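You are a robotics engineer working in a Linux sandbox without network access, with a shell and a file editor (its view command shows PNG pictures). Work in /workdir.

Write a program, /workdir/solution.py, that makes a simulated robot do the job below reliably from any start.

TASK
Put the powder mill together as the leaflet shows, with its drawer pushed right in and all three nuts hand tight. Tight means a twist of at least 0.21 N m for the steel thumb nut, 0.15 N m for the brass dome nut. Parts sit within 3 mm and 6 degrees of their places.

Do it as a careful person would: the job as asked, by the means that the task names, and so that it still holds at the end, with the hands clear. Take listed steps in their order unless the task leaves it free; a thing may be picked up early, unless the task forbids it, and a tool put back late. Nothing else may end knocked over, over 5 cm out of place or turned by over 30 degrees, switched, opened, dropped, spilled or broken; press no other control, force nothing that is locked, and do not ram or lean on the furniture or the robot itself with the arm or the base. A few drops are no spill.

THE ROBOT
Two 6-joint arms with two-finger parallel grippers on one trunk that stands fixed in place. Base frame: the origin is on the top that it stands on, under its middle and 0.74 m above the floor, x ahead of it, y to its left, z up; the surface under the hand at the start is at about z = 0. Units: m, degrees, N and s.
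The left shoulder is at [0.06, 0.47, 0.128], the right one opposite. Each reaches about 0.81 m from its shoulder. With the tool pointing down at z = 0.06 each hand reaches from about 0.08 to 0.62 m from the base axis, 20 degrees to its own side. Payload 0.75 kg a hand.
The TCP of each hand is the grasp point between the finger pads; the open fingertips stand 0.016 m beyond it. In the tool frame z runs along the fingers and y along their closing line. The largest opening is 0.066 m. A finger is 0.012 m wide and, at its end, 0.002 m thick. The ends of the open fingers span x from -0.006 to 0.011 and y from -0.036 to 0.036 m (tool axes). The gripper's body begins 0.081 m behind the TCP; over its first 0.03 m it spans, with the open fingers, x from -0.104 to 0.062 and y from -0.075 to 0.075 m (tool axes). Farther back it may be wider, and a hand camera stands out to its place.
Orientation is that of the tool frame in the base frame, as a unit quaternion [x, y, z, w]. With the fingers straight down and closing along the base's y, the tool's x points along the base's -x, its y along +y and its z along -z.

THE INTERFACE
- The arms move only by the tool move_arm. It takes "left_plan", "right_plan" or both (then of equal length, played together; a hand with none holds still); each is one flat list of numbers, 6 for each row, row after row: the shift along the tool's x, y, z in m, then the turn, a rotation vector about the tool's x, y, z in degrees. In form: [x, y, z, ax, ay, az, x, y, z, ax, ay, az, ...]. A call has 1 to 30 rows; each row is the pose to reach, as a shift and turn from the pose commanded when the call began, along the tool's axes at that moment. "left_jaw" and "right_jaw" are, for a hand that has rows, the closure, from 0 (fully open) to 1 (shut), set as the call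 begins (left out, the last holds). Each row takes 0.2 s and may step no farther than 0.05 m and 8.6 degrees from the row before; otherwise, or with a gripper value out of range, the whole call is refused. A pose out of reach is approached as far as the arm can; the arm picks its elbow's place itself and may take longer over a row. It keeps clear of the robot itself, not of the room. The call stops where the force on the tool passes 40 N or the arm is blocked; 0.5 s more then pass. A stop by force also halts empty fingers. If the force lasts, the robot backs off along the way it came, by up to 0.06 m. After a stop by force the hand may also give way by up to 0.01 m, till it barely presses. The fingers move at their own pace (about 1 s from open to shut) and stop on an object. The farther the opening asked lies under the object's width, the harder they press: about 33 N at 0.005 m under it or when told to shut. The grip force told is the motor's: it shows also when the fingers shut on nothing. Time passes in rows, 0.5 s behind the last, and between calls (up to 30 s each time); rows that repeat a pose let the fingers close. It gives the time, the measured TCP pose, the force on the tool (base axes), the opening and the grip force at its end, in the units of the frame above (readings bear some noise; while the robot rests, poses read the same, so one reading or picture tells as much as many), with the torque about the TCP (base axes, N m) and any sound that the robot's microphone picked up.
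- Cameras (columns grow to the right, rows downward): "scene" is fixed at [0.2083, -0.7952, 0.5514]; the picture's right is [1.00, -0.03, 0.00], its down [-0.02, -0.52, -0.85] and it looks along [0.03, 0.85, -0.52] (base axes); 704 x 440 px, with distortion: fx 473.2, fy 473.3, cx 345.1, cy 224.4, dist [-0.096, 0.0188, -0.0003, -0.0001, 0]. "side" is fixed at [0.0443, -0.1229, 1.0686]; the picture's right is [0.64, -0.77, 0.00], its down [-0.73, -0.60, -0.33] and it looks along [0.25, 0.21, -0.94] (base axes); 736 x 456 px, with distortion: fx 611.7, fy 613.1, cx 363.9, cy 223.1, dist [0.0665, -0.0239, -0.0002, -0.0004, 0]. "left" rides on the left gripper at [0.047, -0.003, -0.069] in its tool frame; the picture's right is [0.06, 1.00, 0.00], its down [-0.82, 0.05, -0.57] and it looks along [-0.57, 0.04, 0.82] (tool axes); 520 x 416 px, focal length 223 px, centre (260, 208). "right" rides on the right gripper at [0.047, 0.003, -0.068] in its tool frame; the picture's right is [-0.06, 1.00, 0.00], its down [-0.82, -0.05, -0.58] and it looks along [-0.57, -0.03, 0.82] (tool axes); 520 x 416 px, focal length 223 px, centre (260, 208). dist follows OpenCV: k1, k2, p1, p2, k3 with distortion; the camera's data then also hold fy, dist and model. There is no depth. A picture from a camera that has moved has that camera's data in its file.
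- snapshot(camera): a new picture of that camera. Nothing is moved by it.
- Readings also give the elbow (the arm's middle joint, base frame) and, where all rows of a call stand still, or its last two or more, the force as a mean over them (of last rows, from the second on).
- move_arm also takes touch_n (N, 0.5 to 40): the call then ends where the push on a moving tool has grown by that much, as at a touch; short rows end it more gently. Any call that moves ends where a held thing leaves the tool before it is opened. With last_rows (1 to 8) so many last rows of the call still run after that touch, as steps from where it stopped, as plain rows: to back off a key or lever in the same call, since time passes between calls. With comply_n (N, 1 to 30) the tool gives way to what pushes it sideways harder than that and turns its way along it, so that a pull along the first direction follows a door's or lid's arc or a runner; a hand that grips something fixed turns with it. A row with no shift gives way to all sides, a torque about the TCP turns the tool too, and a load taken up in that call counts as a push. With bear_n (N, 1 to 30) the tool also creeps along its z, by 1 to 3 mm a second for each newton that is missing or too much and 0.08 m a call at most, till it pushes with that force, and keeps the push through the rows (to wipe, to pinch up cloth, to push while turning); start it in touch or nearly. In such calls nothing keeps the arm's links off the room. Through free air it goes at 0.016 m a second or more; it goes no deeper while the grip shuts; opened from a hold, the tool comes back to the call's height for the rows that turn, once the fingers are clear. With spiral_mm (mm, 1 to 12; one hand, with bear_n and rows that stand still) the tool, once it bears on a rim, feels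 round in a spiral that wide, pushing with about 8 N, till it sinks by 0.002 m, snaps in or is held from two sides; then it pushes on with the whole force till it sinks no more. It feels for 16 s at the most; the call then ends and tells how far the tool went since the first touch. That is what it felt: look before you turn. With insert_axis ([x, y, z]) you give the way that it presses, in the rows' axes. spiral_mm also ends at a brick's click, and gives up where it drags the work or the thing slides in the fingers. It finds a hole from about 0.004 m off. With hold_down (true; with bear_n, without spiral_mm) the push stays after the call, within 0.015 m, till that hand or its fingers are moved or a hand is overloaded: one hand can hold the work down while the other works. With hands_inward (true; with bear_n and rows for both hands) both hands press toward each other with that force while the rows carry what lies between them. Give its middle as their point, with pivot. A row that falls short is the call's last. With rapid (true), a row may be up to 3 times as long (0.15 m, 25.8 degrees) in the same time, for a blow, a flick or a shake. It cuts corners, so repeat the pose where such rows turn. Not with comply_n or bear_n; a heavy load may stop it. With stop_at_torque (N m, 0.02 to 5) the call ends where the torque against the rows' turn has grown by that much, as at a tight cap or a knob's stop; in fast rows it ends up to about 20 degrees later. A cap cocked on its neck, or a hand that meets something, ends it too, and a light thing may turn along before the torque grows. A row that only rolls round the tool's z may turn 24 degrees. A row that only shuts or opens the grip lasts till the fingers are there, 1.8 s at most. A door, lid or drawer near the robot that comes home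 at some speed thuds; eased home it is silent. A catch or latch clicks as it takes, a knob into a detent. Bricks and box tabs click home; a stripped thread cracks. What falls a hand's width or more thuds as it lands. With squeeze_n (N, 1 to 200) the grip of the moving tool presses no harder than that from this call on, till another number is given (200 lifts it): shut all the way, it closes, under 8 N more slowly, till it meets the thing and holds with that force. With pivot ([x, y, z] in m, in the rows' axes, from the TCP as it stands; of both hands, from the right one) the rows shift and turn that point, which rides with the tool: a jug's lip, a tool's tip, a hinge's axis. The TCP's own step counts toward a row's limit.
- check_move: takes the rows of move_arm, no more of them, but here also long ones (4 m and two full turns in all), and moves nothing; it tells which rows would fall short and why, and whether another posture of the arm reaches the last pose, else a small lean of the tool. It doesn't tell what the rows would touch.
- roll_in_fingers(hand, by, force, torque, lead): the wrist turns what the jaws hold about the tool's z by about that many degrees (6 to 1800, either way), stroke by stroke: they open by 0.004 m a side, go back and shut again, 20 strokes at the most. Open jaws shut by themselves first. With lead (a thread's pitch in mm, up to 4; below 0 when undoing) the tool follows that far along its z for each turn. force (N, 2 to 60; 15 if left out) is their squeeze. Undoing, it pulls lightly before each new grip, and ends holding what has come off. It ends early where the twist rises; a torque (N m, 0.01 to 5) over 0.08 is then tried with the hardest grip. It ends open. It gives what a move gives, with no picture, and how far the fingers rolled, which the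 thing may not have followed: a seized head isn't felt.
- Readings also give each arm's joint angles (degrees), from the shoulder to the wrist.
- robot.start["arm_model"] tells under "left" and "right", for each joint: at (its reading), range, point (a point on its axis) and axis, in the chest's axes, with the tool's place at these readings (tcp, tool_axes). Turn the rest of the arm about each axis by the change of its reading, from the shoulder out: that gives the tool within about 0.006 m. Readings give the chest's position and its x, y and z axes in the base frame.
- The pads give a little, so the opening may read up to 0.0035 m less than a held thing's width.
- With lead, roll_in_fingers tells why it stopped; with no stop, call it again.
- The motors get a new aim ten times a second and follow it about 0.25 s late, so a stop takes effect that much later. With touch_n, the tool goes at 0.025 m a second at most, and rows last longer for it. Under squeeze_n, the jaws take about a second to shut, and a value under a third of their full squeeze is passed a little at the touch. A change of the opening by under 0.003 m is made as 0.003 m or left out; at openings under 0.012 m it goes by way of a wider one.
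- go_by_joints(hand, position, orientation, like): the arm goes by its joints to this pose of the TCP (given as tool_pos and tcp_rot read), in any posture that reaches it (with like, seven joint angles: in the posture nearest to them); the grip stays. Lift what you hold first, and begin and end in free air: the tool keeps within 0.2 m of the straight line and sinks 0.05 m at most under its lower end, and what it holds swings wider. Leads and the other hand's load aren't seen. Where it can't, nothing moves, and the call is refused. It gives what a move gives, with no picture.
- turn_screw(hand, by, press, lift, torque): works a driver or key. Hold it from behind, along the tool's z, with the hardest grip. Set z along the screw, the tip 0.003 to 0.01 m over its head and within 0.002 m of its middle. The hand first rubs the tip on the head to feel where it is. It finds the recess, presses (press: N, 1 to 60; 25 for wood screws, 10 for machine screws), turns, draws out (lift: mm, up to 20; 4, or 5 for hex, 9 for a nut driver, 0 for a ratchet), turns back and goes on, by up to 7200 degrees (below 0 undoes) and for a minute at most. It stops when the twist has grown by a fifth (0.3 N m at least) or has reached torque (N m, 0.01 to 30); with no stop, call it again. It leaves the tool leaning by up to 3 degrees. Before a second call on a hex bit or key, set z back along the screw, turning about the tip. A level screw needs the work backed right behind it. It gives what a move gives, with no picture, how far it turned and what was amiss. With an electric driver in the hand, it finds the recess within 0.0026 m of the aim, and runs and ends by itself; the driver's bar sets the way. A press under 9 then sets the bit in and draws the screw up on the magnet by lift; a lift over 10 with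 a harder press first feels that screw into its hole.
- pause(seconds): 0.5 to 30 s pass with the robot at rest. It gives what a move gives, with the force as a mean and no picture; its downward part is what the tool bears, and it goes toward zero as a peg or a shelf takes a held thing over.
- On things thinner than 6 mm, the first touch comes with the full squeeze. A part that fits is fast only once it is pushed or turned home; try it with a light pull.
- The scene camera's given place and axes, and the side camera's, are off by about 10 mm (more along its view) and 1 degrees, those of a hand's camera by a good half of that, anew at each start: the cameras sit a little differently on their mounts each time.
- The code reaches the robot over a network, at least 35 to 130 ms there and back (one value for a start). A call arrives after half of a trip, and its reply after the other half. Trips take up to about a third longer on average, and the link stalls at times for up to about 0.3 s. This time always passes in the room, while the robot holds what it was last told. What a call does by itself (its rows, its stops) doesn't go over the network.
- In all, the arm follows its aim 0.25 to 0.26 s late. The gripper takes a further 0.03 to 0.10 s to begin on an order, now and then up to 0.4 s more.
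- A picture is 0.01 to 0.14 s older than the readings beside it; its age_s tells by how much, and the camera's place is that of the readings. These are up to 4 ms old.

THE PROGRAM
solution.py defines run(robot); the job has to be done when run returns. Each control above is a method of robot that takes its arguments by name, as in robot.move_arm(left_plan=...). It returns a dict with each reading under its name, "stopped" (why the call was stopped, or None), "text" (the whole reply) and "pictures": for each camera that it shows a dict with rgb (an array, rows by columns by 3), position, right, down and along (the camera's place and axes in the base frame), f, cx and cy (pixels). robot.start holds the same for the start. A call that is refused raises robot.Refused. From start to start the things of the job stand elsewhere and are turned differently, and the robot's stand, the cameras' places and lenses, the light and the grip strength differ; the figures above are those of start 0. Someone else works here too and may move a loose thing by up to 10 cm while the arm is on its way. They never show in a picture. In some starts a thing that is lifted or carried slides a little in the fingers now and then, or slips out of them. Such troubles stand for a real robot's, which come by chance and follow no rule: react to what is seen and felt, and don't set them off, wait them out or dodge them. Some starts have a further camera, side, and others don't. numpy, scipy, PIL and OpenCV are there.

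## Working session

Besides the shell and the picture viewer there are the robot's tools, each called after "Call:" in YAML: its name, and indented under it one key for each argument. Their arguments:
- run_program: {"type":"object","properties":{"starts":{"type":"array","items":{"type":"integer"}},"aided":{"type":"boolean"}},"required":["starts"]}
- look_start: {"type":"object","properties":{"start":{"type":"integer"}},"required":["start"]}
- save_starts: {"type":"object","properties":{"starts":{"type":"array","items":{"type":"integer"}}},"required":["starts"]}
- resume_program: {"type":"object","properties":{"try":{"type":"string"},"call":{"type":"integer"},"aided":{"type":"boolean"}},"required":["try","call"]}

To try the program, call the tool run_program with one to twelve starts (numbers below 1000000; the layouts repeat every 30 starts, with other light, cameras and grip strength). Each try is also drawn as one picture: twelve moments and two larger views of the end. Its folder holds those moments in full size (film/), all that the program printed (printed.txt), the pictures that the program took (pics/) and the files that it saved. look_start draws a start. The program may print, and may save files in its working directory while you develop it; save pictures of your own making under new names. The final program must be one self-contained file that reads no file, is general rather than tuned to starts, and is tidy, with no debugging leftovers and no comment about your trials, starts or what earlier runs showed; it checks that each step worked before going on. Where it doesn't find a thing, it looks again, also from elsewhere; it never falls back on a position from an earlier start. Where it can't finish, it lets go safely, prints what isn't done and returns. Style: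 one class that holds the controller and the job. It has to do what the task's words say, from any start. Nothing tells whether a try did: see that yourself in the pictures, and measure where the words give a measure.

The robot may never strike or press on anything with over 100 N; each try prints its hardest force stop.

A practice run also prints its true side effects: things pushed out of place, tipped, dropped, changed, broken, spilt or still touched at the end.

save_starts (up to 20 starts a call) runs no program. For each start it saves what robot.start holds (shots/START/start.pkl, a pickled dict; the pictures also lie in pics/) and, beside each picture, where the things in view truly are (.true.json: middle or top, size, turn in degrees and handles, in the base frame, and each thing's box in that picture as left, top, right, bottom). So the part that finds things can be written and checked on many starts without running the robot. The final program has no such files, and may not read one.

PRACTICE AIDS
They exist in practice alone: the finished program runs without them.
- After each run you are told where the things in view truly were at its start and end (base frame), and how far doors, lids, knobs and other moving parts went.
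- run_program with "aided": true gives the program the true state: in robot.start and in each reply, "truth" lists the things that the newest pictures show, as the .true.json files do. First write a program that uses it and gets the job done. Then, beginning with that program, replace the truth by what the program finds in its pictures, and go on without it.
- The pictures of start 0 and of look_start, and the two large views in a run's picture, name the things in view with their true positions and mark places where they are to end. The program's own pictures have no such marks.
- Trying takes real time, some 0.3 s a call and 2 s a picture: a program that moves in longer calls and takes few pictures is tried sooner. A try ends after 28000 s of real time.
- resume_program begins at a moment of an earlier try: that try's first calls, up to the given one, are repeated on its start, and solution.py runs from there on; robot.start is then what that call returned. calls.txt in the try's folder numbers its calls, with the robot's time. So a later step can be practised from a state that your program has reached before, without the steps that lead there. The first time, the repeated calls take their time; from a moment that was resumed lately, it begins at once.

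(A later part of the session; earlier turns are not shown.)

```bash
cd /workdir; ls; wc -l src/*.py; cat src/10_head.py src/20_shapes.py
```

```text
dev
pics
runs
shots
solution.py
src
start0
tmp
  180 src/10_head.py
  203 src/20_shapes.py
  137 src/30_vision.py
   33 src/35_map.py
   88 src/36_parts.py
  146 src/37_find.py
  204 src/40_state.py
  120 src/50_motion.py
  165 src/60_plan.py
   88 src/65_survey.py
  184 src/70_handle.py
  281 src/80_job.py
 1829 total
"""Puts the powder mill together with two arms and their hand cameras.

One Kalman filter holds the errors of both arms, the mounts of their cameras and the pose of
every thing. It is fed by fitting the edges of known shapes to the pictures; the mill, which is
screwed to the bench, serves as the calibration target. Grasps and paths are chosen against a
height map of the bench. Lengths are in metres and angles in degrees; shapes are drawn in mm.
"""
import functools
import itertools
from types import SimpleNamespace as Record

import cv2
import numpy as np
from scipy.linalg import block_diag
from scipy.ndimage import gaussian_filter1d
from scipy.optimize import linear_sum_assignment
from scipy.sparse.csgraph import dijkstra
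from scipy.spatial.transform import Rotation

MM = 0.001
UP = np.array([0, 0, 1])


class Mishap(Exception):
    """A step has gone wrong, and may be tried again."""


# ---------------------------------------------------------------------------- poses

def shift(x=0.0, y=0.0, z=0.0):
    pose = np.eye(4)
    pose[:3, 3] = x, y, z
    return pose


def turn(axis, degrees):
    """A rotation about the axis 'x', 'y' or 'z'."""
    i, j = {'x': (1, 2), 'y': (2, 0), 'z': (0, 1)}[axis]
    pose = np.eye(4)
    pose[i, i] = pose[j, j] = np.cos(np.radians(degrees))
    pose[j, i] = np.sin(np.radians(degrees))
    pose[i, j] = -pose[j, i]
    return pose


def twist(vector):
    """The pose for a shift and a rotation vector."""
    pose = shift(*vector[:3])
    pose[:3, :3] = cv2.Rodrigues(np.radians(vector[3:]))[0]
    return pose


def untwist(pose):
    return np.r_[pose[:3, 3], Rotation.from_matrix(pose[:3, :3]).as_rotvec(degrees=True)]


def inverse(pose):
    return np.linalg.inv(pose)


def apply(pose, points):
    return points @ pose[:3, :3].T + pose[:3, 3]


def heading(pose):
    """The direction of a pose's x axis on the bench."""
    return np.degrees(np.arctan2(pose[1, 0], pose[0, 0]))


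def wrapped(degrees):
    return (degrees + 180) % 360 - 180


def tilt(pose):
    """The angle between a pose's z axis and the vertical."""
    return np.degrees(np.arccos(np.clip(pose[2, 2], -1, 1)))


def gap(a, b):
    """How far apart two poses are, with a turn counted by the arc at 0.1 m."""
    return np.linalg.norm(a[:3, 3] - b[:3, 3]) + 0.07 * np.linalg.norm(a[:3, :3] - b[:3, :3])


def spread(x, y, z, about_x, about_y, about_z):
    """The covariance of a pose, from deviations in mm and degrees."""
    return np.diag([x * MM, y * MM, z * MM, about_x, about_y, about_z]) ** 2


def spread_of(pose, covariance):
    """The covariance of a pose that rides on a frame with the given covariance."""
    back = pose[:3, :3].T
    lever = np.radians(np.cross(np.eye(3), pose[:3, 3]).T)
    carry = np.block([[back, back @ lever], [np.zeros((3, 3)), back]])
    return carry @ covariance @ carry.T


# ---------------------------------------------------------------------------- the arms

SIDES = {'left': 1, 'right': -1}
SHOULDER = np.array([0.06, 0.47, 0.128])
UPPER_ARM = np.array([0.0596, 0.0, 0.3])
FOREARM = 0.3
HAND = 0.1997
JOINT_RANGE = np.array([[-171, 171], [-100, 66], [24, 174], [-170, 170], [-100, 122], [-170, 170]])
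JOINT_LAG = np.array([[-0.2, -0.15, -0.44, -0.11, -0.26, -0.16], [0.22, 0.42, 0.31, 0.1, 0.21, 0.26]])
LAG_PER_REACH = np.array([[0, -5.16, -1.16, 0, 0, 0], [0, -1.39, -0.46, 0, 0, 0]])
EASY_BEND = 34
FINE_JOINTS = np.array([0.1, 1, 0, 1, 1, 0])
OPENING = 0.066
FINGERTIP = 0.016
PAD = shift(x=3 * MM, z=9 * MM)
DOWN = turn('y', 180)


def shoulder(side):
    return SHOULDER * [1, side, 1]


def arm_links(side, joints):
    """The poses of the elbow, the wrist and the TCP."""
    waist, lift, bend, swivel, pitch, roll = joints
    elbow = (shift(*shoulder(side)) @ turn('z', -side * waist) @ turn('y', lift)
             @ shift(*UPPER_ARM) @ turn('y', bend))
    wrist = elbow @ shift(z=FOREARM) @ turn('z', -side * swivel) @ turn('y', pitch)
    return elbow, wrist, wrist @ turn('z', -side * roll) @ shift(z=HAND)


def arm_joints(side, tool):
    """The joint angles for a pose of the TCP; the elbow is straight where that is too far."""
    x, y, z = tool[:3, 3] - HAND * tool[:3, 2] - shoulder(side)
    upper, crook = np.linalg.norm(UPPER_ARM), np.arctan2(UPPER_ARM[0], UPPER_ARM[2])
    cosine = np.clip((x * x + y * y + z * z - upper ** 2 - FOREARM ** 2) / (2 * upper * FOREARM), -1, 1)
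    fold = np.arccos(cosine)
    inner = np.arctan2(FOREARM * np.sin(fold), upper + FOREARM * cosine)
    waist, lift, bend = np.degrees(
        [np.arctan2(y, x), np.arctan2(np.hypot(x, y), z) - inner - crook, fold + crook])
    rest = (turn('z', waist) @ turn('y', lift + bend)).T @ tool
    swivel, roll = np.degrees([np.arctan2(rest[1, 2], rest[0, 2]),
                               np.arctan2(rest[2, 1], -rest[2, 0])])
    return np.array([-side * waist, lift, bend, -side * swivel, tilt(rest), -side * roll])


def in_range(joints, beyond=0):
    return bool(np.all((joints > JOINT_RANGE[:, 0] - beyond) & (joints < JOINT_RANGE[:, 1] + beyond)))


def joint_lag(side, joints):
    """How far the aims lead the joints, as these turn back and forth against friction and weight."""
    wrist = arm_links(side, joints)[1]
    return JOINT_LAG + LAG_PER_REACH * np.linalg.norm(wrist[:2, 3] - shoulder(side)[:2])


def body_room(side, joints):
    """Roughly how far the hand is from where the robot stops it, near the trunk or the arm's foot."""
    hand = apply(arm_links(side, joints)[2], np.array([(0, 30, -30), (0, -30, -30), (-11, 0, -120)]) * MM)
    body = np.array([(0, 0, 0.068), (*shoulder(side)[:2], 0.035)])
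    radii = np.add.outer([0.03, 0.03, 0.07], [0.045, 0.114])
    return np.min(np.linalg.norm(hand[:, None] - body, axis=2) - radii)


def joints_toward(place_of, joints, goal, shares, slack):
    """Joint angles that take place_of(joints) close to a goal nearby, each turning by its share."""
    here = place_of(joints)
    slopes = np.transpose([place_of(joints + step) - here for step in np.diag(shares)])
    return joints + shares * (slopes.T @ inverse(slopes @ slopes.T + np.eye(3) * slack ** 2) @ (goal - here))


def subdivide(side, path, stride, swing):
    """A joint path with no step of the TCP longer than stride or wider than swing."""
    result = [path[0]]
    for start, end in zip(path, path[1:]):
        for count in itertools.count(1):
            piece = np.linspace(start, end, count + 1)
            tools = [arm_links(side, joints)[2] for joints in piece]
            steps = np.array([untwist(inverse(a) @ b) for a, b in zip(tools, tools[1:])])
            if np.all(np.linalg.norm(steps.reshape(-1, 2, 3), axis=2) < [stride, swing]):
                break
        result.extend(piece[1:])
    return result


# ---------------------------------------------------------------------------- shapes

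EDGE_STEP = 0.8 * MM
SKIN_STEP = 1.5 * MM


def between(start, end, step):
    """Evenly spaced points from start to end, and the step from each to the next."""
    count = max(2, round(np.linalg.norm(end - start) / step))
    stride = (end - start) / count
    return start + np.outer(np.arange(count) + 0.5, stride), np.tile(stride, (count, 1))


def around(radius, z, step):
    """The same for a circle about the z axis."""
    count = max(8, round(2 * np.pi * radius / step))
    angle = np.arange(count) * 2 * np.pi / count
    x, y = radius * np.cos(angle), radius * np.sin(angle)
    return np.c_[x, y, np.full(count, z)], np.c_[-y, x, np.zeros(count)] * 2 * np.pi / count


def line(*corners):
    """Edges on a surface, such as the rim of a recess."""
    corners = np.array(corners, float) * MM
    return Record(kind='mark', edges=[between(a, b, EDGE_STEP) for a, b in zip(corners, corners[1:])],
                  skin=[])


def loop(*corners):
    return line(*corners, corners[0])


def hole(radius, x, y, z):
    points, strides = around(radius * MM, z * MM, EDGE_STEP)
    return Record(kind='mark', edges=[(points + [x * MM, y * MM, 0], strides)], skin=[])


def block(x, y, z, at=np.eye(4), taper=1.0):
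    """A box, given by its extent along each axis; its width changes by a factor along x."""
    def placed(points):
        points[:, 1] *= np.interp(points[:, 0], (low[0], high[0]), (1, taper))
        return apply(at, points)

    low, high = np.array([x, y, z], float).T * MM
    corners = np.array(list(itertools.product(x, y, z))) * MM
    edges = [between(*placed(np.array(ends)), EDGE_STEP) for ends in itertools.combinations(corners, 2)
             if np.count_nonzero(ends[0] - ends[1]) == 1]
    axes = [np.linspace(a, b, int((b - a) / SKIN_STEP) + 2) for a, b in zip(low, high)]
    grid = np.stack(np.meshgrid(*axes), -1).reshape(-1, 3)
    skin = placed(grid[((grid == low) | (grid == high)).any(1)])
    return Record(kind='block', at=at, taper=taper, low=low, high=high, edges=edges, skin=[skin])


def lathe(*rows, at=np.eye(4)):
    """A turned body, given from below as rows of height, outer radius and bore radius."""
    rows = np.array(rows, float) * MM
    outside, inside = rows[:, [0, 1]], rows[::-1, [0, 2]]
    profile = np.vstack([outside, inside])
    profile = profile[np.any(profile != np.roll(profile, 1, 0), 1)]
    edges, skin = [], []
    for before, here, after in zip(np.roll(profile, 1, 0), profile, np.roll(profile, -1, 0)):
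        a, b = here - before, after - here
        if here[1] > 0 and a @ b < 0.85 * np.linalg.norm(a) * np.linalg.norm(b):
            points, strides = around(here[1], here[0], EDGE_STEP)
            edges.append((apply(at, points), strides @ at[:3, :3].T))
        skin += [apply(at, around(radius, z, SKIN_STEP)[0])
                 for z, radius in [here, *between(here, after, SKIN_STEP)[0]]]
    widest = rows[:, 1].max()
    return Record(kind='lathe', rows=rows, at=at, edges=edges, skin=skin,
                  low=np.array([-widest, -widest, rows[0, 0]]),
                  high=np.array([widest, widest, rows[-1, 0]]))


def shape(*pieces):
    points, strides = (np.vstack(part) for part in zip(*(e for p in pieces for e in p.edges)))
    return Record(solids=[p for p in pieces if p.kind != 'mark'], points=points, strides=strides,
                  skin=np.vstack([np.empty((0, 3))] + [s for p in pieces for s in p.skin]))


def contour(solid, eye):
    """The edges along which a turned body curves away from the eye."""
    x, y, height = apply(inverse(solid.at), eye)
    for (z0, r0, _), (z1, r1, _) in zip(solid.rows, solid.rows[1:]):
        if z1 - z0 < MM:
            continue
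        cosine = (r0 + (r1 - r0) * (height - z0) / (z1 - z0)) / (np.hypot(x, y) + 1e-9)
        for sign in (1, -1) if abs(cosine) < 1 else ():
            angle = np.arctan2(y, x) + sign * np.arccos(cosine)
            ends = [[r * np.cos(angle), r * np.sin(angle), z] for r, z in ((r0, z0), (r1, z1))]
            yield between(*apply(solid.at, np.array(ends)), EDGE_STEP)


def hidden(body, points, eye):
    """Which points lie behind a shape; all in the shape's own frame."""
    skin = 0.2 * MM
    result = np.zeros(len(points), bool)
    for solid in body.solids:
        back = inverse(solid.at)
        start, end = apply(back, points), apply(back, eye)
        ray = end - start + 1e-12
        near, far = (solid.low + skin - start) / ray, (solid.high - skin - start) / ray
        enter = np.maximum(np.minimum(near, far).max(1), 0)
        leave = np.minimum(np.maximum(near, far).min(1), 1)
        hit = enter < leave
        if hit.any() and (solid.kind == 'lathe' or solid.taper < 1):
            along = np.linspace(enter[hit], leave[hit], 30)
            x, y, z = (start[hit] + along[..., None] * ray[hit]).T
            if solid.kind == 'lathe':
                radius, heights = np.hypot(x, y), solid.rows[:, 0] + 1e-7 * np.arange(len(solid.rows))
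                outer, bore = (np.interp(z, heights, solid.rows[:, k]) for k in (1, 2))
                inside = (radius < outer - skin) & ((radius > bore + skin) | (bore <= 0))
            else:
                scale = np.interp(x, (solid.low[0], solid.high[0]), (1, solid.taper))
                inside = np.abs(y) < scale * solid.high[1] - skin
            hit[hit] = inside.any(1)
        result |= hit
    return result


POST = 52
ALONG_X = turn('y', 90)
SHAPES = {
    'trunk': shape(
        lathe((0, 50, 0), (35, 50, 0), (35, 32, 0), (90, 32, 0)),
        lathe((0, 22, 0), (450, 22, 0), at=shift(-0.01, 0, 0.09) @ turn('y', -17)),
        *(lathe((0, 90, 0), (15, 90, 0), (15, 60, 0), (180, 60, 0), at=shift(*shoulder(side)[:2]))
          for side in SIDES.values())),
    'mill': shape(
        block((-105, 60), (-70, 70), (0, 7.7)),
        block((-54, 55), (-64, 64), (43, 61.8)),
        lathe((61.8, 31, 23.5), (70, 31, 23.5)),
        hole(4.1, 0, 0, 61.8), hole(2.7, 12.5, 0, 61.8), hole(2.7, -12.5, 0, 61.8),
        *(piece for s in (1, -1) for piece in (
            block((-52, 52), sorted((32 * s, 60.5 * s)), (7.7, 43)),
            lathe((61.8, 6, 0), (130, 6, 0), (130, 3.9, 0), (156.5, 3.9, 0),
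                  at=shift(y=s * POST * MM)),
            line((-12.3, 70 * s, 2), (-12.3, 92.3 * s, 2), (12.3, 92.3 * s, 2), (12.3, 70 * s, 2))))),
    'stand': shape(block((-20, 20), (-20, 20), (0, 20))),
    'leaflet': shape(block((0, 1), (-210, 210), (0, 305), at=shift(x=-0.093) @ turn('y', 30))),
    'drawer': shape(
        block((-43.6, 43.6), (-27.7, 27.7), (0, 33)),
        loop((-40.5, -24.5, 33), (40.5, -24.5, 33), (40.5, 24.5, 33), (-40.5, 24.5, 33)),
        lathe((-62.7, 5.6, 0), (-60.1, 8.6, 0), (-53.2, 8.6, 0), (-50.3, 3.8, 0), (-43.6, 3.8, 0),
              at=shift(z=19 * MM) @ ALONG_X)),
    'ring burr': shape(lathe((0, 23, 13.2), (22, 22.4, 17.9))),
    'spindle': shape(
        lathe((0, 3.7, 0), (13, 3.7, 0), (13, 11.7, 0), (35, 7.1, 0), (35, 6, 0), (110, 6, 0),
              (110, 5, 0), (127.4, 5, 0), (127.4, 3, 0), (141, 3, 0))),
    'hopper': shape(lathe((0, 27, 23.7), (14, 27, 23.7), (36, 43, 39.8), (54, 43, 39.8))),
    'bridge bar': shape(
        block((-67, 67), (-11, 11), (0, 12)),
        hole(6.7, 0, 0, 12), hole(4.5, POST, 0, 12), hole(4.5, -POST, 0, 12)),
    'thumb nut': shape(lathe((0, 13.8, 4.3), (14, 13.8, 4.3))),
    'collar': shape(lathe((0, 12, 6.2), (18, 12, 6.2))),
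    'crank': shape(
        block((-11.3, 82.8), (-13, 13), (0, 10), taper=0.62),
        lathe((10, 11.1, 4.9), (18, 11.1, 4.9)),
        lathe((10, 7.1, 0), (20, 10.7, 0), (37.4, 11.1, 0), (44, 7, 0), at=shift(x=75.3 * MM))),
    'dome nut': shape(
        lathe((0, 12.5, 0), (12, 12.5, 0), (12, 9.8, 0), (16.2, 8.9, 0), (19.7, 6.3, 0),
              (21.4, 3.4, 0), (22, 0, 0))),
}
GRIPPER_BODY = np.array(list(itertools.product((-104, 62), (-75, 75), (-135, -76)))) * MM
DOORWAY = block((-185, -105), (-58, 58), (0, 1)).skin[0]


def finger_edges(width):
    """The clearest edges of both fingers at this opening, in the tool's frame."""
    edges = [((-2.05, 0.25, 13), (-17.4, 4.44, -30)), ((9.16, 3.07, 13), (16.8, 19.5, -25)),
             ((1.42, 2.15, -5), (-7.56, 4.6, -30)), ((-0.5, -0.1, 15.1), (6, -0.05, 15.3))]
    return shape(*(line(*[(x, s * (y + width / 2 / MM), z) for x, y, z in edge])
                   for edge in edges for s in (1, -1)))


def finger_hull(width, side, heights, count=2):
    """Points on the wedge that encloses a finger, at these distances from its tip."""
    points = []
    for up in heights:
        across = np.linspace(-2 - 0.37 * up, 9 + 0.22 * up, count)
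        outward = np.linspace(0, 2.2 + 0.43 * up, count)
        points += [(x, side * (y + width / 2 / MM), FINGERTIP / MM - up)
                   for x in across for y in outward if x in across[[0, -1]] or y in outward[[0, -1]]]
    return np.array(points) * MM


def finger_points(width):
    heights = [0, 3, 6, 10, 14, 19, 25, 32, 40, 50, 60, 72, 85]
    return np.vstack([finger_hull(width, side, heights, 5) for side in (1, -1)])


@functools.lru_cache(maxsize=64)
def gripper_points(width):
    """Points on the fingers, the gripper's body and the wrist, in the tool's frame."""
    parts = [finger_points(width)]
    for x, y, levels in (((-106, 66), (-77, 77), (-76, -95, -115, -135)),
                         ((-60, 60), (-60, 60), (-160, -185, -210, -235))):
        grid = np.stack(np.meshgrid(np.linspace(*x, 19), np.linspace(*y, 17), levels), -1).reshape(-1, 3)
        outer = np.isin(grid[:, 0], x) | np.isin(grid[:, 1], y) | (grid[:, 2] == -76)
        parts.append(grid[outer] * MM)
    camera = itertools.product((32, 42, 52, 62), (-15, -5, 5, 15), (-56,))
    return np.vstack([*parts, np.array(list(camera)) * MM])
```

```bash
cd /workdir; cat src/30_vision.py src/35_map.py
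```

```text
# ---------------------------------------------------------------------------- pictures

def camera_pose(shot):
    pose = shift(*shot['position'])
    pose[:3, :3] = Rotation.from_matrix(np.c_[shot['right'], shot['down'], shot['along']]).as_matrix()
    return pose


def direction_field(image):
    """The direction of the edges at each pixel, as the cosine and sine of twice its angle."""
    smooth = cv2.GaussianBlur(image, (0, 0), 0.7)
    dx, dy = cv2.Sobel(smooth, -1, 1, 0) / 8, cv2.Sobel(smooth, -1, 0, 1) / 8
    field = np.dstack([(dx * dx - dy * dy).sum(2), (2 * dx * dy).sum(2)])
    return field / ((dx * dx + dy * dy).sum(2, keepdims=True) + 40)


def doubled(normals):
    """Unit vectors in the form that a direction field has."""
    return np.c_[normals[:, 0] ** 2 - normals[:, 1] ** 2, 2 * normals[:, 0] * normals[:, 1]]


def develop(shot):
    """A picture with its light and its field of edge directions, sharp and blurred."""
    light = cv2.GaussianBlur(shot['rgb'].astype(np.float32) ** 2, (0, 0), 0.6)
    field = direction_field(np.sqrt(light))
    return Record(rgb=shot['rgb'], light=light, field=field,
                  coarse=cv2.GaussianBlur(field, (0, 0), 1.8), focal=shot['f'],
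                  centre=np.array([shot['cx'], shot['cy']]) - 0.5,
                  free=np.ones(light.shape[:2], np.uint8))


def project(picture, points):
    """Pixels of points in the camera's frame."""
    return points[..., :2] / np.maximum(points[..., 2:], 0.002) * picture.focal + picture.centre


def sample(image, pixels, mode=cv2.INTER_LINEAR):
    """The image at a table of pixels; zero outside it."""
    return cv2.remap(image, pixels.astype(np.float32), None, mode)


def blank(mask, picture, points):
    """Clears in a mask the convex hull of points that are given in the camera's frame."""
    pixels = project(picture, points[points[:, 2] > 0]).clip(-3e4, 3e4).round().astype(np.int32)
    if len(pixels):
        cv2.fillConvexPoly(mask, cv2.convexHull(pixels), 0)


def visible_edges(picture, body, pose, others=()):
    """Points on a shape's edges that the camera sees, and their normals in the picture.

    The poses of the shape and of the others that may hide it are in the camera's frame.
    """
    eye = inverse(pose)[:3, 3]
    edges = [(body.points, body.strides)]
    edges += [edge for s in body.solids if s.kind == 'lathe' for edge in contour(s, eye)]
    points, strides = (np.vstack(part) for part in zip(*edges))
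    seen = apply(pose, points)
    pixels = project(picture, seen)
    step = project(picture, apply(pose, points + strides)) - pixels
    length = np.linalg.norm(step, axis=1)
    height, width = picture.free.shape
    good = (seen[:, 2] > 0.02) & np.all((pixels > 4) & (pixels < [width - 5, height - 5]), 1)
    good &= length * seen[:, 2] > 0.25 * EDGE_STEP * picture.focal
    good &= np.diff(np.cumsum(length * good) // 2.5, prepend=-1) > 0
    index = np.flatnonzero(good)
    column, row = pixels[index].round().astype(int).T
    index = index[picture.free[row, column] > 0]
    for other, place in [(body, pose), *others]:
        back = inverse(place)
        index = index[~hidden(other, apply(back, seen[index]), back[:3, 3])]
    return points[index], step[index][:, ::-1] * [-1, 1] / length[index, None]


def edge_slopes(picture, pose, points):
    """How the points' pixels move with each of the six coordinates of a twist of the pose."""
    steps = np.diag([MM] * 3 + [0.5] * 3) * 0.01
    pixels = project(picture, apply(pose, points))
    return np.stack([(project(picture, apply(pose @ twist(step), points)) - pixels) / step.sum()
                     for step in steps], -1)


def edge_agreement(picture, field, pose, twists, points, normals):
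    """For each twist of the pose: how well the picture's edges run along the shape's, -1 to 1."""
    turns = Rotation.from_rotvec(twists[:, 3:], degrees=True).as_matrix()
    moved = points @ turns.transpose(0, 2, 1) + twists[:, None, :3]
    return (sample(field, project(picture, apply(pose, moved))) * doubled(normals)).sum(2).mean(1)


def search_pose(picture, pose, doubt, points, normals, random):
    """The twist, within the covariance doubt, that best lays the edges on the picture."""
    few = slice(None, None, 1 + len(points) // 160)
    points, normals = points[few], normals[few]
    slopes = edge_slopes(picture, pose, points)
    gain = np.einsum('nij,nik->jk', slopes, slopes) / len(points)
    values, axes = np.linalg.eigh(doubt)
    root = axes * np.sqrt(np.maximum(values, 0))
    pixels, mixes = np.linalg.eigh(root.T @ gain @ root)
    root, pixels = root @ mixes, np.sqrt(np.maximum(pixels, 1e-9))
    count = int(np.clip(np.prod(1 + 1.5 * pixels) * 8, 200, 6000))
    tries = 1.3 * random.standard_normal((count, 6)) * np.minimum(pixels, 1)
    tries[0] = 0
    for field, scatter in ((picture.coarse, 2.0), (picture.coarse, 1.0), (picture.field, 0.5),
                           (picture.field, 0.0)):
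        score = edge_agreement(picture, field, pose, tries @ root.T, points, normals)
        best = tries[np.argsort(0.004 * (tries ** 2).sum(1) - score)[:15]]
        noise = random.standard_normal((20, 15, 6)) * np.minimum(scatter / pixels, pixels).clip(0, 0.6)
        tries = np.vstack([best, (best + noise).reshape(-1, 6)])
    return root @ best[0]


def nearest_edges(picture, pixels, normals, reach):
    """The distance along each normal to the best edge within reach, and how clear that is."""
    along = np.arange(-reach - 1, reach + 1.25, 0.5)
    rays = pixels[:, None] + along[:, None] * normals[:, None]
    across = (normals[:, ::-1] * [1, -1])[:, None]
    light = sum(sample(picture.light, rays + k * across) for k in (-1.2, 0, 1.2)) / 3
    level = np.sqrt(gaussian_filter1d(light.mean(2), 8, axis=1, mode='nearest'))[:, 1:-1]
    slope = np.linalg.norm(light[:, 2:] - light[:, :-2], axis=2) / (2 * level + 20)
    left, middle, right = slope[:, :-2], slope[:, 1:-1], slope[:, 2:]
    along = along[2:-2]
    merit = ((middle >= left) & (middle > right) & (middle > 3)) * np.sqrt(np.minimum(middle, 40))
    merit = merit * np.exp(-0.5 * (along / (0.6 * reach)) ** 2)
    peak = np.arange(len(pixels)), merit.argmax(1)
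    bend = np.minimum(left[peak] - 2 * middle[peak] + right[peak], -1e-6)
    offset = along[peak[1]] + np.clip(0.25 * (left[peak] - right[peak]) / bend, -0.5, 0.5)
    return offset, (merit[peak] > 0) * np.minimum(middle[peak] / 15, 1)


def edge_evidence(picture, pose, points, normals, reach):
    """What the picture says about a twist of the pose, as information matrix and vector."""
    offset, weight = nearest_edges(picture, project(picture, apply(pose, points)), normals, reach)
    rows = np.einsum('ni,nij->nj', normals, edge_slopes(picture, pose, points))
    weight = weight / (1 + (offset / (0.35 * reach)) ** 2) / (1 + len(points) / 100) / 0.6 ** 2
    return rows.T * weight @ rows, rows.T * weight @ offset


# ---------------------------------------------------------------------------- the bench map

CELL = 2 * MM
MAP_CORNER = np.array([-0.16, -0.8])
MAP_SIZE = (500, 800)
MARGINS = (2 * MM, 4 * MM, 8 * MM, 14 * MM, 22 * MM)


def cells(points):
    index = np.clip(((points[..., :2] - MAP_CORNER) / CELL).astype(int), 0, np.array(MAP_SIZE) - 1)
    return index[..., 0], index[..., 1]


def disc(radius):
    size = 2 * round(radius / CELL) + 1
    return cv2.getStructuringElement(cv2.MORPH_ELLIPSE, (size, size))


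def grown(relief):
    """A height map, grown sideways by each of the margins."""
    return [cv2.dilate(relief, disc(margin)) for margin in MARGINS]


def clearance(reliefs, points):
    """The widest of the margins that the points keep from everything on the bench."""
    index, kept = cells(points), 0.0
    for margin, relief in zip(MARGINS, reliefs):
        if np.any(points[:, 2] < relief[index]):
            break
        kept = margin
    return kept
```

```bash
cd /workdir; cat src/36_parts.py src/37_find.py src/40_state.py
```

```text
# ---------------------------------------------------------------------------- the parts

ANY_TURN = range(0, 360, 15)
HEX_TURNS = range(0, 360, 60)
LEANS = (0, 10, -10, 20, -20, 30, -30, 40, -40, 50, -50, 60, -60)


def pinch(point, width, floor, cost=0, flips=(0, 180), leans=LEANS):
    """A way to hold a part.

    point lies between the pads, width is the thickness there and floor the least height of the
    fingertips, in mm of the part's frame. cost counts against it in planning; flips and leans
    are the turns of the hand about the vertical and about its closing line that suit it.
    """
    return Record(point=np.array(point) * MM, width=width * MM, floor=floor * MM, cost=cost,
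                  flips=flips, leans=leans)


def handling(turns, level, entries, *pinches, thread=0):
    """How a part is put in.

    turns leave it looking the same, and level is the height of its seat in the mill. entries
    are the heights over the seat at which it meets something, and thread is the way that it
    is screwed down, all in mm.
    """
    return Record(turns=turns, level=level * MM, entries=np.array(entries) * MM, pinches=pinches,
                  thread=thread * MM)


def round_pinches(height, width, floor):
    """A round part is held by its middle, or a little aside where room is tight."""
    return pinch((0, 0, height), width, floor), pinch((2.5, 0, height), width, floor + 1, cost=3)


HANDLING = {
    'drawer': handling((0,), 7.7, (0,), pinch((-20, 0, 24), 55.4, 12),
                       pinch((-34, 0, 24), 55.4, 12, cost=2), pinch((25, 0, 24), 55.4, 12, cost=2)),
    'ring burr': handling(ANY_TURN, 62, (22, 8), *round_pinches(16, 45, 10)),
    'spindle': handling(HEX_TURNS, 50, (36, 12), pinch((0, 0, 119), 10, 113)),
    'hopper': handling(ANY_TURN, 70, (122, 51, 14), pinch((0, 41.4, 46), 3.2, 39)),
    'bridge bar': handling((0, 180), 130, (61, 47, 27), pinch((0, 0, 6), 22, 2),
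                           pinch((28, 0, 6), 22, 2, cost=4), pinch((58, 0, 6), 22, 2, cost=7)),
    'thumb nut': handling(ANY_TURN, 142, (15,), *round_pinches(7, 27.6, 2), thread=7),
    'collar': handling(ANY_TURN, 142, (49, 35), *round_pinches(10, 24, 3)),
    'crank': handling((0,), 160, (31, 18), pinch((2, 0, 7), 24.5, 2), pinch((35, 0, 6), 21, 2, cost=3),
                      pinch((75.3, 0, 31), 22, 22, cost=5, flips=range(0, 360, 20))),
    'dome nut': handling(ANY_TURN, 178, (13,), *round_pinches(7, 25, 2), thread=7),
}
KNOB = pinch((-59, 0, 18.8), 17.4, 5, leans=(22, -22, 30, -30))
LOOSE_PARTS = ('drawer', 'ring burr', 'hopper', 'bridge bar', 'thumb nut 1', 'thumb nut 2', 'collar',
               'crank', 'dome nut')
DRAWER_NOSE = shift(x=43.6 * MM)
DRAWER_OUT, DRAWER_ENTERED, DRAWER_STARTED, DRAWER_HOME = np.array([-107, -88, -68, -8]) * MM
CRANK_POINTS = 210
CRANK_STOP = shift(x=0.072, z=0.186) @ turn('y', -98)
LOOKOUT = shift(x=0.16, z=0.2) @ turn('y', -95)
NUDGES = [np.eye(4)] * 2 + [turn('z', angle) @ shift(x=radius * MM) @ turn('z', -angle)
                            for radius in (1.3, 2.6) for angle in (0, 180, 60, 240, 120, 300)]
TWISTS = [turn('z', angle) for angle in (0, 0, 6, -6, 12, -12, 18, -18, 24, -24, 30)]
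STROKE = 160

# pads is the height of the grip on a nut, step the turn between two readings of the twist; the
# twists that are aimed at and that are enough leave a margin over what the task asks.
NUTS = {'thumb nut': Record(pads=11.5 * MM, pitch=1.17 * MM, step=5, aim=0.32, enough=0.235),
        'dome nut': Record(pads=6 * MM, pitch=1.1 * MM, step=9, aim=0.24, enough=0.18)}


def kind_of(name):
    return name.rstrip(' 12')


def grasp_pose(hold, flip, lean):
    """The pose of the TCP in a part's frame, with the tool leaning about its closing line."""
    grasp = shift(*hold.point) @ turn('z', flip) @ turn('y', lean) @ DOWN @ inverse(PAD)
    lowest = apply(grasp, finger_hull(0, 1, (0, 20)))[:, 2].min()
    return shift(z=max(0, hold.floor - lowest)) @ grasp


def gape(hold):
    """The opening with which the fingers come down round a part."""
    return min(OPENING, hold.width + 15 * MM)


def ajar(hold):
    """The opening with which the fingers let go."""
    return min(OPENING, hold.width + 9 * MM)



# ---------------------------------------------------------------------------- finding things

def look_of(level, turns, *tints):
    """How a thing looks from above.

    level is the height of its clearest outline, in mm, and turns are the ways it may point. The
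    tints tell by how much its first solids are lighter, redder and yellower than the bench.
    """
    return Record(level=level * MM, turns=turns, tints=np.float32(tints))


BRASS, STEEL = (-0.5, 0.24, 0.68), (0.15, 0.03, 0.01)
WALNUT, BEECH = (-0.35, 0.31, 0.22), (-0.25, 0.24, 0.35)
LOOKS = {
    'mill': look_of(61.8, range(-24, 25, 4), WALNUT, WALNUT),
    'leaflet': look_of(0, range(-27, 28, 2), (0.35, 0.06, 0.08)),
    'stand': look_of(20, range(-45, 45, 5), BEECH),
    'drawer': look_of(33, range(0, 360, 5), BEECH, (-0.45, 0.2, 0.5)),
    'ring burr': look_of(22, (0,), STEEL),
    'hopper': look_of(54, (0,), BRASS),
    'bridge bar': look_of(12, range(0, 180, 3), (-0.4, -0.25, 0.18)),
    'thumb nut': look_of(14, (0,), STEEL),
    'collar': look_of(18, (0,), (0.25, 0.07, 0.09)),
    'crank': look_of(10, range(0, 360, 4), (-0.4, 0.6, 0.07), (-0.4, 0.6, 0.07)),
    'dome nut': look_of(12, (0,), BRASS),
}
TO_TINT = np.float32([[1 / 3, 1, 0], [1 / 3, -1, 1], [1 / 3, 0, -1]])
WORK_AREA = np.s_[80:420, 50:790]


def overhead(picture, level):
    """A picture laid on the bench map at a height: its edges, its tint and each cell's weight."""
    lens = np.diag([picture.focal, picture.focal, 1.0])
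    lens[:2, 2] = picture.centre
    x, y = MAP_CORNER + CELL / 2
    warp = lens @ inverse(picture.camera)[:3] @ [[0, CELL, x], [CELL, 0, y], [0, 0, level], [0, 0, 1]]
    rays = np.dstack([*np.indices(picture.free.shape)[::-1], np.ones(picture.free.shape)]) @ inverse(lens).T
    steep = np.maximum(-rays @ picture.camera[2, :3] / np.linalg.norm(rays, axis=2), 0)
    height = max(picture.camera[2, 3] - level, 0.1)
    light = cv2.GaussianBlur(picture.light, (0, 0), 0.3 * CELL * picture.focal / height)
    laid, weight = (cv2.warpPerspective(image, warp, MAP_SIZE[::-1], flags=cv2.WARP_INVERSE_MAP | cv2.INTER_LINEAR)
                    for image in (np.sqrt(light), np.float32(picture.free * steep ** 4 * 0.3 / height)))
    tint = cv2.transform(cv2.log(laid + 8), TO_TINT.T)
    bench = tint[WORK_AREA][weight[WORK_AREA] > 0.1]
    return direction_field(laid), tint - (np.median(bench[::5], axis=0) if len(bench) else 0), weight


def likeness(tint, wanted):
    """How near the tints of a map are to the wanted one, from 0 to 1."""
    scale = np.float32([0.6, 0.06, 0.06]) + np.float32([0, 0.3, 0.3]) * np.abs(wanted)
    return np.exp(-0.5 * np.square(tint - wanted) @ scale ** -2)


def template_mean(layer, points, values):
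    """For each cell: the mean of a map at these offsets, each taken times its value."""
    index = (points[:, :2] / CELL).round().astype(int)
    half = np.abs(index).max()
    kernel = np.zeros((2 * half + 1,) * 2, np.float32)
    np.add.at(kernel, tuple((index + half).T), values / len(points))
    return cv2.filter2D(layer, -1, kernel, borderType=cv2.BORDER_CONSTANT)


def match_map(kind, pictures):
    """For each cell of the bench map: how well a kind of thing fits there, and at which turn."""
    look, body = LOOKS[kind], SHAPES[kind]
    layers, total = 0, 0.15
    for picture in pictures:
        field, tint, weight = overhead(picture, look.level)
        layers = layers + weight * np.stack([*cv2.split(field), *(likeness(tint, t) for t in look.tints)])
        total = total + weight
    layers = layers / total
    outline = (np.abs(body.points[:, 2] - look.level) < 0.5 * MM) & (np.abs(body.strides[:, 2]) < 0.01 * MM)
    faces = [np.unique((np.vstack(solid.skin) * [1, 1, 0]).round(3), axis=0) for solid in body.solids]
    best, turns = np.zeros(MAP_SIZE), np.zeros(MAP_SIZE)
    for angle in look.turns:
        spin = turn('z', angle)
        along = apply(spin, body.strides[outline])[:, :2]
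        wanted = doubled(along / np.linalg.norm(along, axis=1, keepdims=True) * [1, -1])
        edges = sum(template_mean(layers[k], apply(spin, body.points[outline]), wanted[:, k]) for k in (0, 1))
        colour = np.mean([template_mean(layer, apply(spin, face), 1) for layer, face in zip(layers[2:], faces)], 0)
        score = (edges + 0.2) * np.sqrt(np.maximum(colour, 0))
        turns[score > best] = angle
        best = np.maximum(best, score)
    return best, turns


def best_matches(score, turns, count, apart):
    """The poses and scores of the best few places of a match map within the work area."""
    left = np.zeros(MAP_SIZE)
    left[WORK_AREA] = score[WORK_AREA]
    for _ in range(count):
        cell = np.unravel_index(left.argmax(), MAP_SIZE)
        yield shift(*(MAP_CORNER + CELL * (np.array(cell) + 0.5))) @ turn('z', turns[cell]), left[cell]
        cv2.circle(left, (int(cell[1]), int(cell[0])), int(apart / CELL), 0, -1)


def verify(kind, pose, doubt, pictures, random):
    """How well a shape's edges agree with the best views of a place, and the pose they suggest."""
    views = [(picture, inverse(picture.camera) @ pose) for picture in pictures]
    views = [(picture, seen, *visible_edges(picture, SHAPES[kind], seen)) for picture, seen in views]
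    total, score, step = 10.0, 0.0, np.zeros(6)
    for picture, seen, points, normals in sorted(views, key=lambda view: -len(view[2]))[:4]:
        if len(points) >= 12:
            best = search_pose(picture, seen, doubt, points, normals, random)
            total += len(points)
            score += len(points) * edge_agreement(picture, picture.field, seen, best[None], points, normals)[0]
            step += len(points) * best
    return score / total, pose @ twist(step / total)


def knob_first(pose, pictures):
    """A drawer's pose or its reverse, whichever has the yellower spot where the knob belongs."""
    poses = pose, pose @ turn('z', 180)
    ends = cells(np.array([apply(each, KNOB.point) for each in poses]))
    views = (overhead(picture, KNOB.point[2]) for picture in pictures)
    yellow, total = np.sum([(tint[ends][:, 2] * weight[ends], weight[ends]) for _, tint, weight in views], 0)
    return poses[np.argmax(yellow / (total + 0.02))]


def candidates(kind, count, pictures, random):
    """The likeliest poses of a kind of thing, each with a score, by its look and its edges."""
    size = np.ptp(SHAPES[kind].skin, axis=0).max()
    error = max(2.5, 0.02 * size / MM)
    doubt = spread(error, error, 0, 0, 0, 2.5 * (len(LOOKS[kind].turns) > 1))
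    for pose, match in best_matches(*match_map(kind, pictures), count, max(0.02, size / 4)):
        agreement, pose = verify(kind, pose, doubt, pictures, random)
        yield match * agreement ** 2, knob_first(pose, pictures) if kind == 'drawer' else pose


def clutter_map(pictures, known):
    """The height of whatever doesn't look like the bench and lies outside the known cells.

    Nothing is taken to stand lower than 0.05 m, and broad things as rising steeply beyond that.
    """
    odd, total = 0, 0.03
    for picture in pictures:
        _, tint, weight = overhead(picture, 0.01)
        odd, total = odd + weight * (1 - likeness(tint / 1.6, np.zeros(3))), total + weight
    found = np.uint8((odd / total > 0.22) & ~known)
    found[:cells(np.array([0.1, 0]))[0]] = 0
    found = cv2.morphologyEx(found, cv2.MORPH_OPEN, disc(6 * MM))
    found = cv2.morphologyEx(found, cv2.MORPH_CLOSE, disc(12 * MM))
    depth = cv2.distanceTransform(found, cv2.DIST_L2, 3) * CELL
    return found * np.clip(2.7 * depth, 0.05, 0.24)

# ---------------------------------------------------------------------------- the job

ARM_DOUBT = block_diag(spread(1.5, 1.5, 2, 0.3, 0.3, 0.3), np.diag([1.5, 1.5, 1.5, 2.5, 2, 1.5]) ** 2)
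SLACK_DOUBT = np.diag([0.1, 0.12, 0.12, 0.2, 0.2, 0.2]) ** 2
MOUNT_DOUBT = spread(4.5, 4.5, 9, 0.5, 0.5, 0.5)
FIT_DOUBT = spread(0.15, 0.15, 0.2, 0.1, 0.1, 0.1)
FIXED = np.zeros((6, 6))
VIEWS = ((0.27, 0.1, 90, 0), (0.37, 0.2, 90, 0), (0.32, 0.3, 0, 8), (0.24, 0.22, -35, 0),
         (0.16, 0.2, 0, 0), (0.28, 0.45, 80, 0))


class MillAssembly:
    """The controller and the job."""

    def __init__(self, robot):
        self.robot = robot
        self.random = np.random.default_rng(0)
        self.state = np.zeros(0)
        self.cov = np.zeros((0, 0))
        self.things = {}
        self.mishaps = 0
        self.clutter = np.zeros(MAP_SIZE, np.float32)
        self.arms = [Record(name=name, side=side, parent=None, anchor=None, load=None,
                            slot=self.new_slot(block_diag(ARM_DOUBT, SLACK_DOUBT)),
                            trim=np.zeros((2, 6)), watcher=None)
                     for name, side in SIDES.items()]
        self.read(robot.start)
        for arm in self.arms:
            arm.aim = arm.fitted_at = arm.joints
            mount = (inverse(arm_links(arm.side, arm.joints)[2])
                     @ camera_pose(robot.start['pictures'][arm.name]))
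            arm.camera = Record(parent=arm, anchor=mount, slot=self.new_slot(MOUNT_DOUBT))
        self.add_thing('trunk', 'trunk', np.eye(4))

    # ------------------------------------------------------------------ what is where

    def new_slot(self, covariance):
        start = len(self.state)
        self.state = np.r_[self.state, np.zeros(len(covariance))]
        self.cov = block_diag(self.cov, covariance)
        return np.arange(start, len(self.state))

    def add_thing(self, name, kind, pose, doubt=FIXED):
        thing = self.things.get(name) or Record(name=name, kind=kind, shape=SHAPES[kind],
                                                slot=self.new_slot(FIXED))
        self.things[name] = thing
        self.attach(thing, None, pose, doubt)
        return thing

    def attach(self, thing, parent, pose, doubt=FIXED):
        """Forgets where a thing was: it is now at this pose, and moves with that parent."""
        thing.parent = parent
        thing.anchor = pose if parent is None else inverse(self.pose(parent)) @ pose
        self.state[thing.slot] = 0
        self.cov[thing.slot, :] = self.cov[:, thing.slot] = 0
        self.cov[np.ix_(thing.slot, thing.slot)] = doubt

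    def tool(self, arm, joints, state=None):
        """Where the TCP truly is at these joint readings."""
        base, offset, slack = (self.state if state is None else state)[arm.slot].reshape(3, 6)
        foot = shoulder(arm.side)
        return (shift(*foot) @ twist(base) @ shift(*-foot)
                @ arm_links(arm.side, joints + offset + slack)[2])

    def joints_for(self, arm, tool):
        """The joint readings at which the TCP truly is at this pose."""
        base, offset, slack = self.state[arm.slot].reshape(3, 6)
        foot = shoulder(arm.side)
        return arm_joints(arm.side, shift(*foot) @ inverse(twist(base)) @ shift(*-foot) @ tool) - offset - slack

    def pose(self, item, picture=None, state=None):
        """The pose of a hand, a camera or a thing, now or when a picture was taken."""
        state = self.state if state is None else state
        if item.anchor is None:
            return self.tool(item, picture.joints[item.name] if picture else item.joints, state)
        local = item.anchor @ twist(state[item.slot])
        return local if item.parent is None else self.pose(item.parent, picture, state) @ local

    def in_view(self, thing, picture, state):
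        """A thing's pose in the camera, and how its twist changes with the state."""
        def seen(values):
            return (inverse(self.pose(picture.arm.camera, picture, values))
                    @ self.pose(thing, picture, values))

        pose, slopes = seen(state), np.zeros((6, len(state)))
        back, chains = inverse(pose), [set(), set()]
        for chain, item in zip(chains, (thing, picture.arm.camera)):
            while item is not None:
                chain.update(item.slot)
                item = item.parent
        for k in chains[0] ^ chains[1]:
            nudged = state.copy()
            nudged[k] += 1e-5
            change = (back @ seen(nudged)) / 1e-5
            slopes[:, k] = *change[:3, 3], *np.degrees([change[2, 1], change[0, 2], change[1, 0]])
        return pose, slopes

    def scene(self, picture, without):
        """The shapes and poses, in the camera's frame, of all things but one."""
        to_camera = inverse(self.pose(picture.arm.camera, picture))
        return [(thing.shape, to_camera @ self.pose(thing, picture))
                for thing in self.things.values() if thing is not without]

    def fit(self, thing, picture, moved):
        """Lays the edges of a thing, which may have moved by a covariance, on a picture.

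        Returns the state that this suggests, and how well the edges then agree.
        """
        others, state, cov = self.scene(picture, thing), self.state, self.cov.copy()
        cov[np.ix_(thing.slot, thing.slot)] += moved
        pose, slopes = self.in_view(thing, picture, state)
        points, normals = visible_edges(picture, thing.shape, pose, others)
        if len(points) < 12:
            return Record(agreement=-1)
        guess = pose @ twist(search_pose(picture, pose, slopes @ cov @ slopes.T + FIT_DOUBT,
                                         points, normals, self.random))
        for reach in (3, 2.5, 2, 1.5):
            points, normals = visible_edges(picture, thing.shape, guess, others)
            if len(points) < 12:
                return Record(agreement=-1)
            information, pull = edge_evidence(picture, guess, points, normals, reach)
            pose, slopes = self.in_view(thing, picture, state)
            miss = untwist(inverse(guess) @ pose) + slopes @ (self.state - state)
            link = cov @ slopes.T
            doubt = slopes @ link + FIT_DOUBT
            blend = inverse(np.eye(6) + information @ doubt)
            push = blend @ (pull - information @ miss)
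            state = self.state + link @ push
            guess = guess @ twist(miss + doubt @ push)
        agreement = edge_agreement(picture, picture.field, guess, np.zeros((1, 6)), points, normals)[0]
        surprise = np.sqrt(push @ doubt @ push)
        cov -= link @ blend @ information @ link.T
        return Record(state=state, cov=(cov + cov.T) / 2, agreement=agreement * (surprise < 6))

    def find(self, thing, picture, least=0.3, moved=FIXED, scales=(1,)):
        """Corrects the state by a thing's edges in a picture. Returns whether they were found.

        Each wider scale of how the thing has moved is believed only if it fits clearly better.
        """
        best = None
        for rank, scale in enumerate(scales):
            fit = self.fit(thing, picture, scale ** 2 * moved)
            if fit.agreement - 0.1 * rank > least:
                best, least = fit, fit.agreement - 0.1 * rank
            if least > 0.65:
                break
        if best:
            self.state, self.cov = best.state, best.cov
        return best is not None

    def snapshot(self, arm):
        return self.robot.snapshot(camera=arm.name)['pictures'][arm.name]

    def as_picture(self, arm, shot):
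        picture = develop(shot)
        picture.arm, picture.width = arm, arm.width
        picture.joints = {each.name: each.joints for each in self.arms}
        picture.joints[arm.name] = arm_joints(arm.side, camera_pose(shot) @ inverse(arm.camera.anchor))
        return picture

    def mask_hands(self, picture):
        """Blanks in a picture the fingers beside its camera, and the other hand."""
        camera = picture.arm.camera
        to_camera = inverse(camera.anchor @ twist(self.state[camera.slot]))
        for side in (1, -1):
            root = finger_hull(picture.width, side, (54, 72))
            for hull in (np.vstack([finger_hull(picture.width, side, (0, 72)), [-0.04, side * picture.width / 2, -0.09]]),
                         np.vstack([root, root + [0, 0.1 * side, 0], [-0.04, 0.15 * side, -0.09]])):
                pixels = project(picture, apply(to_camera, hull)).round().astype(np.int32)
                cv2.fillConvexPoly(picture.free, cv2.convexHull(pixels), 0)
        other = self.other(picture.arm)
        to_camera = inverse(self.pose(camera, picture)) @ self.pose(other, picture)
        for hull in [*(finger_hull(other.width, side, (0, 95)) for side in (1, -1)), GRIPPER_BODY]:
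            blank(picture.free, picture, apply(to_camera, hull))
        picture.free = cv2.erode(picture.free, np.ones((5, 5), np.uint8))

    def calibrate_mount(self, picture):
        """Finds the camera's place on the gripper from the fingers in its picture."""
        arm = picture.arm
        fingers = Record(name='fingers', shape=finger_edges(picture.width), parent=arm,
                         anchor=np.eye(4), slot=self.new_slot(FIXED))
        return any(self.find(fingers, picture, 0.6) for _ in range(3))

    def age_slack(self, picture):
        """What was learnt of the slack in the joints fades as the arm moves on."""
        arm = picture.arm
        kept = np.exp(-np.abs(picture.joints[arm.name] - arm.fitted_at).sum() / 80 - 0.02)
        arm.fitted_at, slot = picture.joints[arm.name], arm.slot[12:]
        self.state[slot] *= kept
        self.cov[slot, :] *= kept
        self.cov[:, slot] *= kept
        self.cov[np.ix_(slot, slot)] += (1 - kept ** 2) * SLACK_DOUBT

    def look(self, arm):
        """A new picture from a hand's camera, already used to locate that hand by the mill."""
        picture = self.as_picture(arm, self.snapshot(arm))
        self.mask_hands(picture)
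        self.age_slack(picture)
        if 'mill' in self.things:
            self.find(self.things['mill'], picture)
        picture.camera = self.pose(arm.camera, picture)
        return picture
```

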